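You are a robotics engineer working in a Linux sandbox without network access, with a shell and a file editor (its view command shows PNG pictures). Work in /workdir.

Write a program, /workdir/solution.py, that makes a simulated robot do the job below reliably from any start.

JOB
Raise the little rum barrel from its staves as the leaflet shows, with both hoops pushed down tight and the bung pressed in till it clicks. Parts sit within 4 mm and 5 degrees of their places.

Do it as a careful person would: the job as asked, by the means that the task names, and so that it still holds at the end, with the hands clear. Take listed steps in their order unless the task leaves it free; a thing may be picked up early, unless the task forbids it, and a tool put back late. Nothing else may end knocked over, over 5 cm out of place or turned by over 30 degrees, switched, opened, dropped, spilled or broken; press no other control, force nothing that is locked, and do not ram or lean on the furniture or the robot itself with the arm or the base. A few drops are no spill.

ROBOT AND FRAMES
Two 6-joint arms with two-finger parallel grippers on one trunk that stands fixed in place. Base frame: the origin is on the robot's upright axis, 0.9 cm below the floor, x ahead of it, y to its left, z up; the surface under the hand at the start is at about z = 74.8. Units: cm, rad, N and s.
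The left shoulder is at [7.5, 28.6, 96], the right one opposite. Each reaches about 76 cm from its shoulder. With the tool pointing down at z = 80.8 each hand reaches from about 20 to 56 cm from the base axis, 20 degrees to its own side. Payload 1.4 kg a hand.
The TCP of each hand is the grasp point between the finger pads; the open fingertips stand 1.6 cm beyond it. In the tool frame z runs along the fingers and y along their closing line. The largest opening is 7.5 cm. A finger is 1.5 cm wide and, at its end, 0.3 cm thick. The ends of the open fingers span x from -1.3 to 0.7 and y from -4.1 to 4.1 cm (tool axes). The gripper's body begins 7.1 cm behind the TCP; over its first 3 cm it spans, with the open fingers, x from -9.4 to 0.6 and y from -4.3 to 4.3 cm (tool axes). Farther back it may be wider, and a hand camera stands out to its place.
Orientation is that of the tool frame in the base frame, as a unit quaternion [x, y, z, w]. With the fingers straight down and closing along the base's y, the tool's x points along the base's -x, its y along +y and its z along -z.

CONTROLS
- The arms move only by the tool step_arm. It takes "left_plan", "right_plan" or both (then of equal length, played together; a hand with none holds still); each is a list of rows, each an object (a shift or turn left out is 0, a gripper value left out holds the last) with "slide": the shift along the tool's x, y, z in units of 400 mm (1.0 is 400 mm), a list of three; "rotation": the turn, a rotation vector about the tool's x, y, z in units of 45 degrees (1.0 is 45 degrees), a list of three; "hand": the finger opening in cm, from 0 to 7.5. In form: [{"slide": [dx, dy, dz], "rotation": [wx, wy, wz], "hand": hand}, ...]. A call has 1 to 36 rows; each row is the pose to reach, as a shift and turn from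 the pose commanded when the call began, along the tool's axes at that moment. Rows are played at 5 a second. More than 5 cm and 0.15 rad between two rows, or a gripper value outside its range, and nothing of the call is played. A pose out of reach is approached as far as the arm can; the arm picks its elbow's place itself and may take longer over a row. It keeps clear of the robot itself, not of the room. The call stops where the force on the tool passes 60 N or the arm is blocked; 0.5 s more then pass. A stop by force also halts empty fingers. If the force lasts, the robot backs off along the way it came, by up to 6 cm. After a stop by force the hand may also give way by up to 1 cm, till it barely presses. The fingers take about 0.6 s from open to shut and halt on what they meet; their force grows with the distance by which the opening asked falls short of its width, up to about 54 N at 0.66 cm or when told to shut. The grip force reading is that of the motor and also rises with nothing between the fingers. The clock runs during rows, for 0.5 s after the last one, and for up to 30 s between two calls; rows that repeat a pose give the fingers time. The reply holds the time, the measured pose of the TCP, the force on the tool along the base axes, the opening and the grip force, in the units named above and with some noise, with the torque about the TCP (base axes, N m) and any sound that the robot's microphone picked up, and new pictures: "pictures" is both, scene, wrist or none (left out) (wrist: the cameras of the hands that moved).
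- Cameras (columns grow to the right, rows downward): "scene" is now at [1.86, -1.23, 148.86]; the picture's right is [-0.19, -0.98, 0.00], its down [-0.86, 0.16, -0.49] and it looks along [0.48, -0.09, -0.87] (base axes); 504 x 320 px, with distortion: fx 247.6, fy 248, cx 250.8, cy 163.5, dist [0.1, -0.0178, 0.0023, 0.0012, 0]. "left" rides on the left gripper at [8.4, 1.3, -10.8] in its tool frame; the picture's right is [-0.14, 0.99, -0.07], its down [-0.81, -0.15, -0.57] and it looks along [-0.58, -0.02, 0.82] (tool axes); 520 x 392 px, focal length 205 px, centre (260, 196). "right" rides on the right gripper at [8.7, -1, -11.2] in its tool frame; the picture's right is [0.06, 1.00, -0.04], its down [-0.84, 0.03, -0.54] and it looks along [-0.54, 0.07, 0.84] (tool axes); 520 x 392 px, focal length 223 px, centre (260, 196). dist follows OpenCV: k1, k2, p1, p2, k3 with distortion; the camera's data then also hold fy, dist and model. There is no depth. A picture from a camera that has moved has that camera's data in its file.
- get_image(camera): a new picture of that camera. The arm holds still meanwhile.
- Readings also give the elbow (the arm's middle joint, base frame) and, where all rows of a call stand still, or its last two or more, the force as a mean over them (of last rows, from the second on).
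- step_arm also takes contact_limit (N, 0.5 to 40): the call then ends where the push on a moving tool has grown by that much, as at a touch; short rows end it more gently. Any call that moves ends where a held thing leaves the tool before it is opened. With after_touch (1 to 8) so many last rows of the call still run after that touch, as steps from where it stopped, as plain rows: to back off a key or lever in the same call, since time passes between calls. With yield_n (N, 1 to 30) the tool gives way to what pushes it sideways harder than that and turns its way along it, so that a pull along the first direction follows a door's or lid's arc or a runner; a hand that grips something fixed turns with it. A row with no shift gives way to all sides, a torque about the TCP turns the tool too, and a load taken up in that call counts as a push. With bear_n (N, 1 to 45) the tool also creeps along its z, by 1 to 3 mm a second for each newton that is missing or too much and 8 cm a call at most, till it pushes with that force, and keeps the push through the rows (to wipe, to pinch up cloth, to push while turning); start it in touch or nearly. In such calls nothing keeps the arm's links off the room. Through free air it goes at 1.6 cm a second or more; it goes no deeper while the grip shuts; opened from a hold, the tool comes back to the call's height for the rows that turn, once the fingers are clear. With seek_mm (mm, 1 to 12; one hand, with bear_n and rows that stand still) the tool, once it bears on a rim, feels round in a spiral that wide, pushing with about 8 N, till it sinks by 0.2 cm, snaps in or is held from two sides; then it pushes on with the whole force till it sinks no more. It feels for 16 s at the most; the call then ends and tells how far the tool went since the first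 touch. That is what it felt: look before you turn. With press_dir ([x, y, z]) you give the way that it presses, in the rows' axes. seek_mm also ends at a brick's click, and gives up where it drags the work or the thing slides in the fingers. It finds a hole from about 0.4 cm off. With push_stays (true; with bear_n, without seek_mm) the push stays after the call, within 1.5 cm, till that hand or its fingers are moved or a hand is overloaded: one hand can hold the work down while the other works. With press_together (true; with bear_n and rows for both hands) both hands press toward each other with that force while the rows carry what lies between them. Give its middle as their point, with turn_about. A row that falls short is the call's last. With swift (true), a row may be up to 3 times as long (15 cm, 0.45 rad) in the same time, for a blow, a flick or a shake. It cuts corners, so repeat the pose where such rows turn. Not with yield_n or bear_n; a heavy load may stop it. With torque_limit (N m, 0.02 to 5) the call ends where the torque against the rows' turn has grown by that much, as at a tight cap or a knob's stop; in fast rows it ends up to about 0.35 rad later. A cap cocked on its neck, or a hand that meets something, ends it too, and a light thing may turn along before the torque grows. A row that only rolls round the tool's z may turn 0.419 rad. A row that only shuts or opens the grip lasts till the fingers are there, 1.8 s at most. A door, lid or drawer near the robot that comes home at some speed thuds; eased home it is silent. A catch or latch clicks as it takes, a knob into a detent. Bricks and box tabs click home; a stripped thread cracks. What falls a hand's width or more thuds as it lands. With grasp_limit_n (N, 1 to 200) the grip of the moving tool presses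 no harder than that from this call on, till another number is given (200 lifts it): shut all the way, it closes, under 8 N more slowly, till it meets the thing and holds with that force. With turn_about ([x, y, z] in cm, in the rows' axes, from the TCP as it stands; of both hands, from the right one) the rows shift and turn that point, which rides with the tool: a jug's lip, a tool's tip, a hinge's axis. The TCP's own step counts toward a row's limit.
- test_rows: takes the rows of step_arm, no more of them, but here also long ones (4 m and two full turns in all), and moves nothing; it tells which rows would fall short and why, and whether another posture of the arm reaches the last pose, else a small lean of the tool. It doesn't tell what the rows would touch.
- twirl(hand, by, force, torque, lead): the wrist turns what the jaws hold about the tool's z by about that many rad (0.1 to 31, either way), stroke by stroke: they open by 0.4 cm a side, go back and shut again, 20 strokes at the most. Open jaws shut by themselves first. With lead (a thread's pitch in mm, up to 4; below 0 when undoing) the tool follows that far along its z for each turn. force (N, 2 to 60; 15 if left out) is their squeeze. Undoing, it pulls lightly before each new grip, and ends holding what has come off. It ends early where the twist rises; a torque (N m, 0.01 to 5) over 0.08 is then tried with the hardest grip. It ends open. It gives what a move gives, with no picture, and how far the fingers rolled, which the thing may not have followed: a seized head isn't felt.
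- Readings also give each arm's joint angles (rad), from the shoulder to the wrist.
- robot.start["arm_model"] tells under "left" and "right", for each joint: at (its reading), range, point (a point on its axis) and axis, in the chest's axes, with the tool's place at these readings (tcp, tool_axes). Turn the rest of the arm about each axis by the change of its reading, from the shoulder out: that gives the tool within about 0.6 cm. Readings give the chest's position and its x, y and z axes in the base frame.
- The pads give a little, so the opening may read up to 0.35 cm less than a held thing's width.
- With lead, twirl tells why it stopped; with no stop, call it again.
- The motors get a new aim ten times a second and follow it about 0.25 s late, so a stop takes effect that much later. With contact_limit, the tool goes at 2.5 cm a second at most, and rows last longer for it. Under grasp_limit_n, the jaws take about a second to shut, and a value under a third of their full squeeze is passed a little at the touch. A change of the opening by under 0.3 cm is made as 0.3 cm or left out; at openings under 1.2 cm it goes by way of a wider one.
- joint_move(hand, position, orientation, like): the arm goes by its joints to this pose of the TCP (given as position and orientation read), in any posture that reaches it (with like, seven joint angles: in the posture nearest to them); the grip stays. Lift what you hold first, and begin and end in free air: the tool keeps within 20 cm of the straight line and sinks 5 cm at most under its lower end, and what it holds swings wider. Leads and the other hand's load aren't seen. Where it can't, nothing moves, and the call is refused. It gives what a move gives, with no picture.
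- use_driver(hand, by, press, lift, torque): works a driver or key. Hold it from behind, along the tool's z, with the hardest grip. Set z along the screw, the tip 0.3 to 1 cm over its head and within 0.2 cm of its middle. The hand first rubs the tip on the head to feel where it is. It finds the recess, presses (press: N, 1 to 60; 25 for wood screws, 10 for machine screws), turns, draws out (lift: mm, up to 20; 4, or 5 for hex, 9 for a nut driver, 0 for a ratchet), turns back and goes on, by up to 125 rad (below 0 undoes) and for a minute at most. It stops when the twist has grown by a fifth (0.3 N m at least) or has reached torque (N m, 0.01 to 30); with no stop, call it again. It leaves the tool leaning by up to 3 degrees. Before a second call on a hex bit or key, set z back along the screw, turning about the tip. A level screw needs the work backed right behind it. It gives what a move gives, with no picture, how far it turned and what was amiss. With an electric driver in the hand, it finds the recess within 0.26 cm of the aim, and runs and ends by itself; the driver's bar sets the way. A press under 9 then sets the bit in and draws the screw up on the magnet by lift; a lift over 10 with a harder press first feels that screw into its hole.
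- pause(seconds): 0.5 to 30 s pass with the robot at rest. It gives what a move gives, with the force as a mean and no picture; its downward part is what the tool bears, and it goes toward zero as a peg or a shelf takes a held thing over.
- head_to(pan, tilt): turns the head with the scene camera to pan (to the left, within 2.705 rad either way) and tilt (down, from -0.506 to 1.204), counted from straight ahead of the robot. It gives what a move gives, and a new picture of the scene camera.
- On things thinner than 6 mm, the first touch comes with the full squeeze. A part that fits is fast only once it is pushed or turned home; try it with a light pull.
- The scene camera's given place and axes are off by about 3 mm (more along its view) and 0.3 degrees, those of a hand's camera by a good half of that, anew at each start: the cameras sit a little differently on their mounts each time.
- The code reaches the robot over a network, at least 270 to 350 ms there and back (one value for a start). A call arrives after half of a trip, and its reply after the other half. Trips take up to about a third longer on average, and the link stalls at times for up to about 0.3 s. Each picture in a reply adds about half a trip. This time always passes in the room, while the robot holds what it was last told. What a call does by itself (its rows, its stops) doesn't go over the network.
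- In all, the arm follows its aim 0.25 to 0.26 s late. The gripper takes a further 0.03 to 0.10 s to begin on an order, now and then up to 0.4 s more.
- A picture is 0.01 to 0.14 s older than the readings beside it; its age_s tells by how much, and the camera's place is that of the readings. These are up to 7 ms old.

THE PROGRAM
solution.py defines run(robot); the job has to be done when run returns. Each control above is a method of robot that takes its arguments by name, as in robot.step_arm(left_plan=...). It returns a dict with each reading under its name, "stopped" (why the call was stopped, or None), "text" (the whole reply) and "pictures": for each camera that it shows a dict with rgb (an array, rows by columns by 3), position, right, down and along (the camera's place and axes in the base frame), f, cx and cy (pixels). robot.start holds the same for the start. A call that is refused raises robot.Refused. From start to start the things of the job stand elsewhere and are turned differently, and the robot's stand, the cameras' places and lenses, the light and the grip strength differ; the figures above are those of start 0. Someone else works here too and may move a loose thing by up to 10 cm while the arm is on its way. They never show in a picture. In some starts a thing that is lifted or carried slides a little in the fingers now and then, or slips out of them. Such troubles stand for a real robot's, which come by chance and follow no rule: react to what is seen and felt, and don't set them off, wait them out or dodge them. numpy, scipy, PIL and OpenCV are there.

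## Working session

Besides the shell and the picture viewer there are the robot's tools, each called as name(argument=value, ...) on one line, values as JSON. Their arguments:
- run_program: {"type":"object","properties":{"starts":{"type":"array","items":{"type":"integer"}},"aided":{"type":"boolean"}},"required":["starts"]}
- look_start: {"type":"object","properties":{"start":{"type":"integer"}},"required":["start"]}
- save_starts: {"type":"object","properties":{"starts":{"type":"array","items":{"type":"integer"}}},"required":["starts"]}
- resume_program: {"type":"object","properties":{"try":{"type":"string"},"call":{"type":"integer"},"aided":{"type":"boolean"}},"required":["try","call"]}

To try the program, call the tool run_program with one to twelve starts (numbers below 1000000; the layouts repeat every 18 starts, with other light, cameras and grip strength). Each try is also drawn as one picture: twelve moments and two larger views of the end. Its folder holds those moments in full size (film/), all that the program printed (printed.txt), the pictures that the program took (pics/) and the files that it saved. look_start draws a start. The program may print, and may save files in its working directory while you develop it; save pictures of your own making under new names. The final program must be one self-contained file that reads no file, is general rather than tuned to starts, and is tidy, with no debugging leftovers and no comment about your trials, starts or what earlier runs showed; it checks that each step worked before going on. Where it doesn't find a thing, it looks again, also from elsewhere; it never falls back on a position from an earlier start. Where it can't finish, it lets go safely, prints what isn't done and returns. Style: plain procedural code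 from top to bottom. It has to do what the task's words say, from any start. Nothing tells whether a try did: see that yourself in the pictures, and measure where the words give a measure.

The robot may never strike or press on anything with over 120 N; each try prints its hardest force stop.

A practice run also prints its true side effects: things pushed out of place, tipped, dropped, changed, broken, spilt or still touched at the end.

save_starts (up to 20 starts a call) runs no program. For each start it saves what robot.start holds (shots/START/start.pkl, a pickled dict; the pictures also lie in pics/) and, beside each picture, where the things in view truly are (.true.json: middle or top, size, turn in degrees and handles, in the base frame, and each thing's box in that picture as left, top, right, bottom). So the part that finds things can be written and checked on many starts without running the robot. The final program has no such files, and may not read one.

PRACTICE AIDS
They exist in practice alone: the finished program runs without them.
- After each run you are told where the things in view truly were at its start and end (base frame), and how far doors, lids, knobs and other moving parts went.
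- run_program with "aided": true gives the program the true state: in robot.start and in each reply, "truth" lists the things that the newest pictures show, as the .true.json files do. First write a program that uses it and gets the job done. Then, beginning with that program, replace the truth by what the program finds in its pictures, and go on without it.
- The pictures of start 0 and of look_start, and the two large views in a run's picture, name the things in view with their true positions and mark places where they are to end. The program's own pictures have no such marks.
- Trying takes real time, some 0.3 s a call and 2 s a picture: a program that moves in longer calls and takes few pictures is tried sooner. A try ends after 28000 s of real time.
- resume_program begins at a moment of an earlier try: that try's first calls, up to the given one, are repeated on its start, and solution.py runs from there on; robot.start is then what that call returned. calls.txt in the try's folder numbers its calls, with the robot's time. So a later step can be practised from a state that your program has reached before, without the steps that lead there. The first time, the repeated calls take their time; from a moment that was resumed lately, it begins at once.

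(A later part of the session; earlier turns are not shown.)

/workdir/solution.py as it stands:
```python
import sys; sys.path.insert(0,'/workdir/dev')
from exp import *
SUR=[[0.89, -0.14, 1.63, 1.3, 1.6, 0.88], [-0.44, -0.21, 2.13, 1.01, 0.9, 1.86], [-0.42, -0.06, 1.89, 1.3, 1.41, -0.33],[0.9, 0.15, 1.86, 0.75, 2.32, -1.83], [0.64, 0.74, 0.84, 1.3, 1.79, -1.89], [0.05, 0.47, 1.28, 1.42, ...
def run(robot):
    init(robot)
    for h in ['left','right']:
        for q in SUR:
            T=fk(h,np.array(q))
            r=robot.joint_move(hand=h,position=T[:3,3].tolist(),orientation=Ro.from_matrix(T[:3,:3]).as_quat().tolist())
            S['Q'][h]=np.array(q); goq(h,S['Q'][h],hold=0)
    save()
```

```bash
cd /workdir && ls -la . src dev && cat build.sh && wc -l src/*.py
```

```text
.:
total 48
drwxr-xr-x  8 agent agent 4096 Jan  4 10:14 .
drwxr-xr-x 22 root  root  4096 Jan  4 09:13 ..
-rwxr-xr-x  1 agent agent  215 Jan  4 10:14 build.sh
drwxr-xr-x  3 agent agent 4096 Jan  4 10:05 dev
drwxr-xr-x  2 agent agent 4096 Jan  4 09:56 pics
drwxr-xr-x 29 agent agent 4096 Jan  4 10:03 runs
drwxr-xr-x 20 agent agent 4096 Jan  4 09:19 shots
-rw-r--r--  1 agent agent  686 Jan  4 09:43 solution.py
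drwxr-xr-x  2 agent agent 4096 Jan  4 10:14 src
drwxr-xr-x  3 agent agent 4096 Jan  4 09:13 start0
-rw-r--r--  1 agent agent  645 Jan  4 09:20 tab.py

dev:
total 100
drwxr-xr-x 3 agent agent 4096 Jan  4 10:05 .
drwxr-xr-x 8 agent agent 4096 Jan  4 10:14 ..
-rw-r--r-- 1 agent agent 9083 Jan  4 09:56 2_shapes_param.txt
drwxr-xr-x 2 agent agent 4096 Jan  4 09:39 __pycache__
-rw-r--r-- 1 agent agent  888 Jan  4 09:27 a1.py
-rw-r--r-- 1 agent agent 1993 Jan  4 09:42 choose.py
-rw-r--r-- 1 agent agent  169 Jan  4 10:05 det.sh
-rw-r--r-- 1 agent agent 2737 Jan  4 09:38 exp.py
-rw-r--r-- 1 agent agent 2531 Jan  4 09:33 fitm.py
-rw-r--r-- 1 agent agent 1386 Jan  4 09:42 grip.py
-rw-r--r-- 1 agent agent 2130 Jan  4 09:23 kin.py
-rw-r--r-- 1 agent agent 2134 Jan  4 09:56 ld.py
-rw-r--r-- 1 agent agent  692 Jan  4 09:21 mont.py
-rw-r--r-- 1 agent agent 1473 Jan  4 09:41 reach.py
-rw-r--r-- 1 agent agent 3572 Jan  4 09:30 sfm.py
-rw-r--r-- 1 agent agent  267 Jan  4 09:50 t1.py
-rw-r--r-- 1 agent agent  157 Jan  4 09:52 t2.py
-rw-r--r-- 1 agent agent  671 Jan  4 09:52 t3.py
-rw-r--r-- 1 agent agent 2383 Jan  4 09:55 t4.py
-rw-r--r-- 1 agent agent 1641 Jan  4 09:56 t5.py
-rw-r--r-- 1 agent agent  729 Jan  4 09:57 t6.py
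-rw-r--r-- 1 agent agent 2390 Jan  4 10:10 t7.py
-rw-r--r-- 1 agent agent  310 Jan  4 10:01 t8.py

src:
total 88
drwxr-xr-x 2 agent agent  4096 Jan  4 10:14 .
drwxr-xr-x 8 agent agent  4096 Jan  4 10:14 ..
-rw-r--r-- 1 agent agent  5113 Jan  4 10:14 1_geometry.py
-rw-r--r-- 1 agent agent  9095 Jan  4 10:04 2_shapes.py
-rw-r--r-- 1 agent agent 10710 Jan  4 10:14 3_calibration.py
-rw-r--r-- 1 agent agent  4049 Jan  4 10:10 4_vision.py
-rw-r--r-- 1 agent agent  9547 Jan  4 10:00 5_fitting.py
-rw-r--r-- 1 agent agent 16854 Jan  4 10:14 6_finding.py
-rw-r--r-- 1 agent agent 10855 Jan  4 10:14 7_moving.py
#!/bin/sh
# build.sh [final] [extra dev file]
cd /workdir
if [ "$1" = final ]; then cat src/*.py | grep -v '# DEV' > solution.py
else cat src/*.py dev/hooks.py $1 > solution.py; fi
python3 -m py_compile solution.py
  143 src/1_geometry.py
  164 src/2_shapes.py
  199 src/3_calibration.py
   74 src/4_vision.py
  171 src/5_fitting.py
  295 src/6_finding.py
  228 src/7_moving.py
 1274 total
```

```bash
cd /workdir && cat src/0*.py 2>/dev/null; cat src/1_geometry.py src/2_shapes.py
```

```text
"""Raises the table barrel: foot, tap stave, oak staves, wide hoop, head, small hoop, bung.

Lengths are in cm and angles in rad. A pose is a 4x4 matrix in the base frame.
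"""
import os

os.environ.setdefault("OPENBLAS_NUM_THREADS", "1")

import cv2
import numpy as np
from scipy.sparse.csgraph import dijkstra
from scipy.spatial import cKDTree
from scipy.spatial.distance import cdist
from scipy.spatial.transform import Rotation

HANDS = ("left", "right")
OTHER = {"left": "right", "right": "left"}
SIDE = {"left": -1.0, "right": 1.0}
EX, EY, EZ = np.eye(3)
EIGHTH = np.pi / 4


# ---------------------------------------------------------------- poses

def pose(turn=np.eye(3), place=(0.0, 0.0, 0.0)):
    turn, place = np.asarray(turn), np.asarray(place)
    T = np.zeros(np.broadcast_shapes(turn.shape[:-2], place.shape[:-1]) + (4, 4))
    T[..., :3, :3] = turn
    T[..., :3, 3] = place
    T[..., 3, 3] = 1
    return T


def shift(x=0.0, y=0.0, z=0.0):
    return pose(place=np.stack(np.broadcast_arrays(x, y, z), -1))


def spin(axis, angle=1.0):
    vector = np.asarray(angle, float)[..., None] * axis
    return pose(Rotation.from_rotvec(vector.reshape(-1, 3)).as_matrix().reshape(vector.shape + (3,)))


def inverse(T):
    turn = np.swapaxes(T[..., :3, :3], -1, -2)
    return pose(turn, -(turn @ T[..., :3, 3:])[..., 0])


def apply(T, points):
    return np.asarray(points) @ np.swapaxes(T[..., :3, :3], -1, -2) + (T[:3, 3] if T.ndim == 2 else T[..., None, :3, 3])


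def difference(A, B):
    """The turn and the shift, along the base axes, that lead from pose B to pose A."""
    return np.r_[Rotation.from_matrix(A[:3, :3] @ B[:3, :3].T).as_rotvec(), A[:3, 3] - B[:3, 3]]


def nudged(T, change):
    return pose(cv2.Rodrigues(np.array(change[:3], float))[0] @ T[:3, :3], T[:3, 3] + change[3:])


def norm(vectors):
    return np.sqrt(np.einsum("...i,...i", vectors, vectors))


def unit(vectors):
    return vectors / np.maximum(norm(vectors), 1e-9)[..., None]


def dot(a, b):
    return np.einsum("...i,...i", a, b)


def grid(*values):
    return [axis.ravel() for axis in np.meshgrid(*values, indexing="ij")]


# ---------------------------------------------------------------- the arms' kinematics

JOINT_LOW = np.array([-1.3, -1.0, 0.45, -1.536, 0.2, -2.059])
JOINT_HIGH = np.array([1.9, 2.059, 2.8, 1.536, 2.94, 2.059])
UPPER_ARM, FOREARM, ELBOW_BEND, WRIST_LINK = 26.4, 25.224, 0.2402, 7.4
TCP_FROM_WRIST = np.array([4.4, 0.0, 16.63])


def arm_root(hand):
    return np.array([6.0, -30.0 * SIDE[hand], 96.0])


def arm_frames(hand, q):
    """For joint angles (..., 6): the tool's pose, a point on each joint's axis, and these axes."""
    side = SIDE[hand]
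    q = np.moveaxis(np.asarray(q, float), -1, 0)[..., None]
    out = np.cos(q[0]) * EX + side * np.sin(q[0]) * EY
    across = np.cos(q[0]) * EY - side * np.sin(q[0]) * EX

    def along(angle):
        return np.sin(angle) * out + np.cos(angle) * EZ

    root = arm_root(hand) + 0 * out
    shoulder = root + 2 * out
    elbow = shoulder + UPPER_ARM * along(q[1])
    knuckle = elbow + FOREARM * along(q[1] + q[2] - ELBOW_BEND)
    link, hinge = along(q[1] + q[2] + q[3]), along(q[1] + q[2] + q[3] + np.pi / 2)
    wrist = knuckle + WRIST_LINK * link
    z = np.sin(q[4]) * link + side * np.cos(q[4]) * across
    level = np.sin(q[4]) * across - side * np.cos(q[4]) * link
    x = np.cos(q[5]) * hinge + side * np.sin(q[5]) * level
    y = np.cos(q[5]) * level - side * np.sin(q[5]) * hinge
    turn = np.stack([x, y, z], -1)
    return (pose(turn, wrist + turn @ TCP_FROM_WRIST), np.stack([root, shoulder, elbow, knuckle, wrist, wrist], -2),
            np.stack([side * EZ + 0 * out, across, across, across, side * hinge, side * z], -2))


def tool_pose(hand, q):
    return arm_frames(hand, q)[0]


def joints_for(hand, T):
    """Joint angles for tool poses. A pose out of reach gets angles outside the joints' ranges."""
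    side = SIDE[hand]
    wrist = T[..., :3, 3] - T[..., :3, :3] @ TCP_FROM_WRIST - arm_root(hand)
    out = unit(wrist * [1, 1, 0])
    across = np.cross(EZ, out)
    x, z = T[..., :3, 0], T[..., :3, 2]
    pitch = np.arctan2(dot(z, out), z[..., 2]) % (2 * np.pi)
    far = dot(wrist, out) - 2 - WRIST_LINK * np.sin(pitch)
    high = wrist[..., 2] - WRIST_LINK * np.cos(pitch)
    stretch = (far ** 2 + high ** 2 - UPPER_ARM ** 2 - FOREARM ** 2) / (2 * UPPER_ARM * FOREARM)
    bend = np.arccos(np.clip(stretch, -1, 1))
    lift = np.arctan2(far, high) - np.arctan2(FOREARM * np.sin(bend), UPPER_ARM + FOREARM * np.cos(bend))
    hinge = np.cos(pitch)[..., None] * out - np.sin(pitch)[..., None] * EZ
    return np.stack([side * np.arctan2(out[..., 1], out[..., 0]), lift, bend + ELBOW_BEND,
                     pitch - lift - bend - ELBOW_BEND, np.arccos(np.clip(side * dot(z, across), -1, 1)),
                     side * np.arctan2(dot(x, np.cross(z, hinge)), dot(x, hinge))], -1)


def joint_room(q):
    return np.minimum(q - JOINT_LOW, JOINT_HIGH - q).min(-1)


def jacobian(hand, q, point):
    _, points, axes = arm_frames(hand, q)
    return np.r_[axes.T, np.cross(axes, point - points).T]


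# ---------------------------------------------------------------- shapes of the parts and of the robot

TABLE, OAK, CHAR, STEEL, WALNUT, PINE, FELT, PAPER, BRASS, ROBOT = range(10)


def loft(rings, paint):
    """Quads that join each ring of points to the next, and the paint of each quad."""
    low, high = np.asarray(rings[:-1], float), np.asarray(rings[1:], float)
    quads = np.stack([low, np.roll(low, -1, 1), np.roll(high, -1, 1), high], 2)
    paint = np.asarray(paint)
    return quads.reshape(-1, 4, 3), np.broadcast_to(paint[:, None] if paint.ndim == 1 else paint, quads.shape[:2]).ravel()


def capped(rings):
    rings = np.asarray(rings, float)
    return np.concatenate([0 * rings[:1] + rings[0].mean(0), rings, 0 * rings[:1] + rings[-1].mean(0)])


def lathe(profile, paint, sides=32):
    """A turned body from its (radius, height) outline; with eight sides the radius is that of the flats."""
    angle = (np.arange(sides) + 0.5) * 2 * np.pi / sides
    grow = 1 / np.cos(np.pi / sides) ** (1 if sides == 8 else 0.75)
    return loft([np.c_[grow * r * np.cos(angle), grow * r * np.sin(angle), z + 0 * angle] for r, z in profile], paint)


def rectangle(x0, x1, y0, y1, z):
    return [(x1, y0, z), (x1, y1, z), (x0, y1, z), (x0, y0, z)]


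def block(width, length, height, paint=PINE):
    rings = [rectangle(-width / 2, width / 2, -length / 2, length / 2, z) for z in (-height / 2, height / 2)]
    return loft(capped(rings), paint)


def patch(width, length, z, paint):
    """A slot in a block's top, or the felt under it."""
    rings = [rectangle(-width * share, width * share, -length * share, length * share, z) for share in (0.51, 0.5, 0)]
    return loft(rings[1:], paint) if z > 0 else loft(rings[::-1], [paint, PINE])


def placed(T, part):
    return apply(T, part[0]), part[1]


def spread_over(lengths, step):
    """Even steps along each of these lengths: the length's number and the share of it, for every step."""
    counts = np.maximum(np.round(lengths / step), 1).astype(int)
    which = np.repeat(np.arange(len(counts)), counts)
    return which, (np.arange(len(which)) - (np.cumsum(counts) - counts)[which] + 0.5) / counts[which]


def solid(parts):
    """A body's faces, with points along its edges and on its skin."""
    quads, paint = (np.concatenate(column) for column in zip(*parts))
    normal = np.cross(quads[:, 2] - quads[:, 0], quads[:, 3] - quads[:, 1])
    real = norm(normal) > 1e-7
    quads, paint, normal = quads[real], paint[real], unit(normal[real])
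    start, end = quads.reshape(-1, 3), np.roll(quads, -1, 1).reshape(-1, 3)
    real = np.flatnonzero(norm(end - start) > 0.15)
    twins = real[np.array(sorted(cKDTree((start + end)[real]).query_pairs(1e-6)))]
    start, run = start[twins[:, 0]], (end - start)[twins[:, 0]]
    edge, share = spread_over(norm(run), 0.7)
    faces = twins[edge].T // 4
    strip, up = spread_over(norm(quads[:, 2:].mean(1) - quads[:, :2].mean(1)), 0.45)
    left, right = (quads[strip, a] + up[:, None] * (quads[strip, b] - quads[strip, a]) for a, b in ((0, 3), (1, 2)))
    spot, across = spread_over(norm(right - left), 0.45)
    return {"quads": quads, "paint": paint, "normal": normal, "radius": norm(quads).max(),
            "edge": start[edge] + share[:, None] * run[edge], "edge way": unit(run[edge]), "edge faces": faces,
            "crease": (dot(*normal[faces]) < 0.8) | np.not_equal(*paint[faces]),
            "skin": left[spot] + across[:, None] * (right - left)[spot], "skin face": strip[spot]}


# A stave's sections: height from its middle, and how far its flat inside and round outside are from the barrel's axis.
STAVE_SECTIONS = np.array([[-7.86, 4.31, 5.5], [-6.67, 4.31, 5.77], [-5.2, 4.75, 6.05], [-3.5, 5.07, 6.31],
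                           [-1.8, 5.23, 6.49], [0, 5.27, 6.58], [1.4, 5.21, 6.58], [2.76, 5.08, 6.5], [2.76, 5.08, 6.37],
                           [4.6, 4.73, 6.16], [6.28, 4.21, 5.86], [6.28, 4.55, 5.86], [7.86, 4.55, 5.48]])
STAVE_RADIUS, STAVE_END, STAVE_LEDGE, STAVE_STEP = 6.0, 7.86, 6.28, 2.76
TAP_POINTS = np.array([[1.2, 0, -3.2], [2.05, 0, -3.3], [2.05, 0, -2.5], [2.05, 0, -1.6], [3.0, 0, -3.25], [3.6, 0, -3.9]])
GROOVE_HEIGHT, BAND_HEIGHT, BAND_RADIUS = 2.15, 4.92, 6.2
HOOPS = {"wide hoop": (6.55, 6.27, 1.76), "small hoop": (6.07, 5.69, 1.48)}   # lower radius, upper radius, height


def stave():
    """Its middle is at the origin; x points out of the barrel and z up it."""
    angle = np.linspace(-EIGHTH / 2, EIGHTH / 2, 5)
    rings = [np.c_[np.r_[outside * np.cos(angle), inside, inside] - STAVE_RADIUS,
                   np.r_[outside * np.sin(angle), inside * np.tan(angle[[-1, 0]])], [z] * 7]
             for z, inside, outside in STAVE_SECTIONS]
    paint = np.full((len(rings) + 1, 7), OAK)
    paint[2:-3, 5] = CHAR
    return loft(capped(rings), paint)


def hoop(lower, upper, height):
    return lathe([(lower, 0), (upper, height), (upper - 0.17, height), (lower - 0.17, 0), (lower, 0)], STEEL)


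SHAPES = {
    "oak stave": solid([stave()]),
    "tap stave": solid([stave(), placed(shift(1.7, 0, -3.2), block(2.8, 0.8, 0.8, BRASS)),
                        placed(shift(2.05, 0, -2.5), block(1.1, 1.3, 2.7, BRASS)),
                        placed(shift(3.45, 0, -3.7), block(1.2, 0.8, 1.7, BRASS))]),
    "foot": solid([lathe([(0, 0), (8.2, 0), (8.2, 1.77), (7.82, GROOVE_HEIGHT), (5.72, GROOVE_HEIGHT), (6.29, BAND_HEIGHT),
                          (6.1, BAND_HEIGHT), (5.55, GROOVE_HEIGHT), (4.2, GROOVE_HEIGHT)],
                         [WALNUT] * 4 + [STEEL] * 3 + [WALNUT]),
                   lathe([(4.23, GROOVE_HEIGHT), (4.23, 3.33), (0, 3.33)], OAK, 8)]),
    "wide hoop": solid([hoop(*HOOPS["wide hoop"])]),
    "small hoop": solid([hoop(*HOOPS["small hoop"])]),
    "head": solid([lathe([(1, 0), (4.49, 0), (4.48, 0.78), (1, 0.78)], OAK, 8),
                   lathe([(1.56, 0.78), (1.56, 2.23), (0.77, 2.23), (0.77, 0)], [OAK, OAK, CHAR], 16)]),
    "bung": solid([lathe([(0, 0), (0.62, 0), (0.62, 1.3), (1.26, 1.3), (1.26, 2.6), (1.06, 2.8), (0, 2.8)], WALNUT, 16)]),
    "stave block": solid([block(7.45, 21.9, 2.98), patch(6.7, 21.2, -1.5, FELT)]
                         + [placed(shift(0, y), patch(4.8, 1.5, 1.5, WALNUT)) for y in (-8.25, -2.75, 2.75, 8.25)]),
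    "bung block": solid([block(5.87, 5.87, 2.04), patch(5.15, 5.15, -1.03, FELT)]),
    "leaflet": solid([loft(capped([rectangle(0.72 * z, 0.72 * z + 0.5, -20, 20, z) for z in np.linspace(0, 25, 6)]), PAPER)])}

FINGER_SECTIONS = np.array([[-6.4, -6.0, 0.9, 2.4], [-4.6, -4.7, 0.8, 2.15], [-1.3, -2.6, 0.7, 0.7],
                            [0.0, -1.75, 0.7, 0.45], [1.6, -0.6, 0.55, 0.2]])   # z, back x, front x, thickness
FINGERTIP = 1.6


def gripper_shape(opening):
    """The gripper, a little oversize, as it hides things in pictures."""
    half, slack = opening / 2, 0.3
    wide = max(half + 2.4, 4.4) + slack
    parts = [loft(capped([rectangle(-7.7, -1.1, -3.3, 3.3, z) for z in (-21, -9)]), ROBOT),
             loft(capped([rectangle(-9.7, 0.9, -4.7, 4.7, z) for z in (-10.3, -7)]), ROBOT),
             loft(capped([rectangle(-9.7, 1.2, -wide, wide, z) for z in (-7.7, -6)]), ROBOT)]
    for side in (-1, 1):
        rings = [rectangle(back - slack, front + slack, *sorted([side * (half - slack), side * (half + thick + slack)]),
                           z + slack * (z > 1)) for z, back, front, thick in FINGER_SECTIONS]
        parts.append(loft(capped(rings), ROBOT))
    return solid(parts)


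def finger_balls():
    balls = []
    for z, count in ((1.45, 3), (0.9, 3), (0.3, 4), (-0.4, 4), (-1.2, 4), (-2.1, 4), (-3.2, 3), (-4.4, 3), (-5.8, 3)):
        back, front, thick = (np.interp(z, FINGER_SECTIONS[:, 0], column) for column in FINGER_SECTIONS.T[1:])
        radius = max(thick / 2, 0.15)
        balls += [(x, radius, z, radius) for x in np.linspace(back + radius, front - radius, count)]
    return np.array(balls + [(-8.2, 1.2, -6.9, 1.2)])


FINGER_BALLS = finger_balls()
PALM_BALLS = np.array([(x, y, -8.3, 2.0) for x in (-7.7, -4.4, -1.1) for y in (-2.9, 0, 2.9)]
                      + [(-4.4, 0, -12, 3.2), (-4.4, 0, -16.6, 3.6), (2.5, 0, -10.6, 1.2), (5.2, 0, -11.3, 1.2),
                         (9.0, 0, -12.0, 3.0)])


def arm_balls(hand, q, opening):
    """Centres (..., n, 3) and radii of balls that cover the arm; those of the fingers come first."""
    T, points, axes = arm_frames(hand, q)
    finger = FINGER_BALLS + [0, opening / 2, 0, 0]
    tool = np.concatenate([finger, finger * [1, -1, 1, 1], PALM_BALLS])
    shoulder, elbow, knuckle, wrist = (points[..., k, :] for k in (1, 2, 3, 4))
    ahead = -SIDE[hand] * axes[..., 4, :]
    links = [(wrist + 6.5 * ahead, 4.2), ((wrist + knuckle) / 2 + 4 * ahead, 4.0), (knuckle, 4.8), (elbow, 6.5)]
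    links += [(elbow + share * (knuckle - elbow), 4.5) for share in (0.2, 0.4, 0.6, 0.8)]
    links += [(shoulder + share * (elbow - shoulder), 4.0) for share in (0.55, 0.75)]
    return (np.concatenate([apply(T, tool[:, :3]), np.stack([centre for centre, _ in links], -2)], -2),
            np.r_[tool[:, 3], [radius for _, radius in links]])
```

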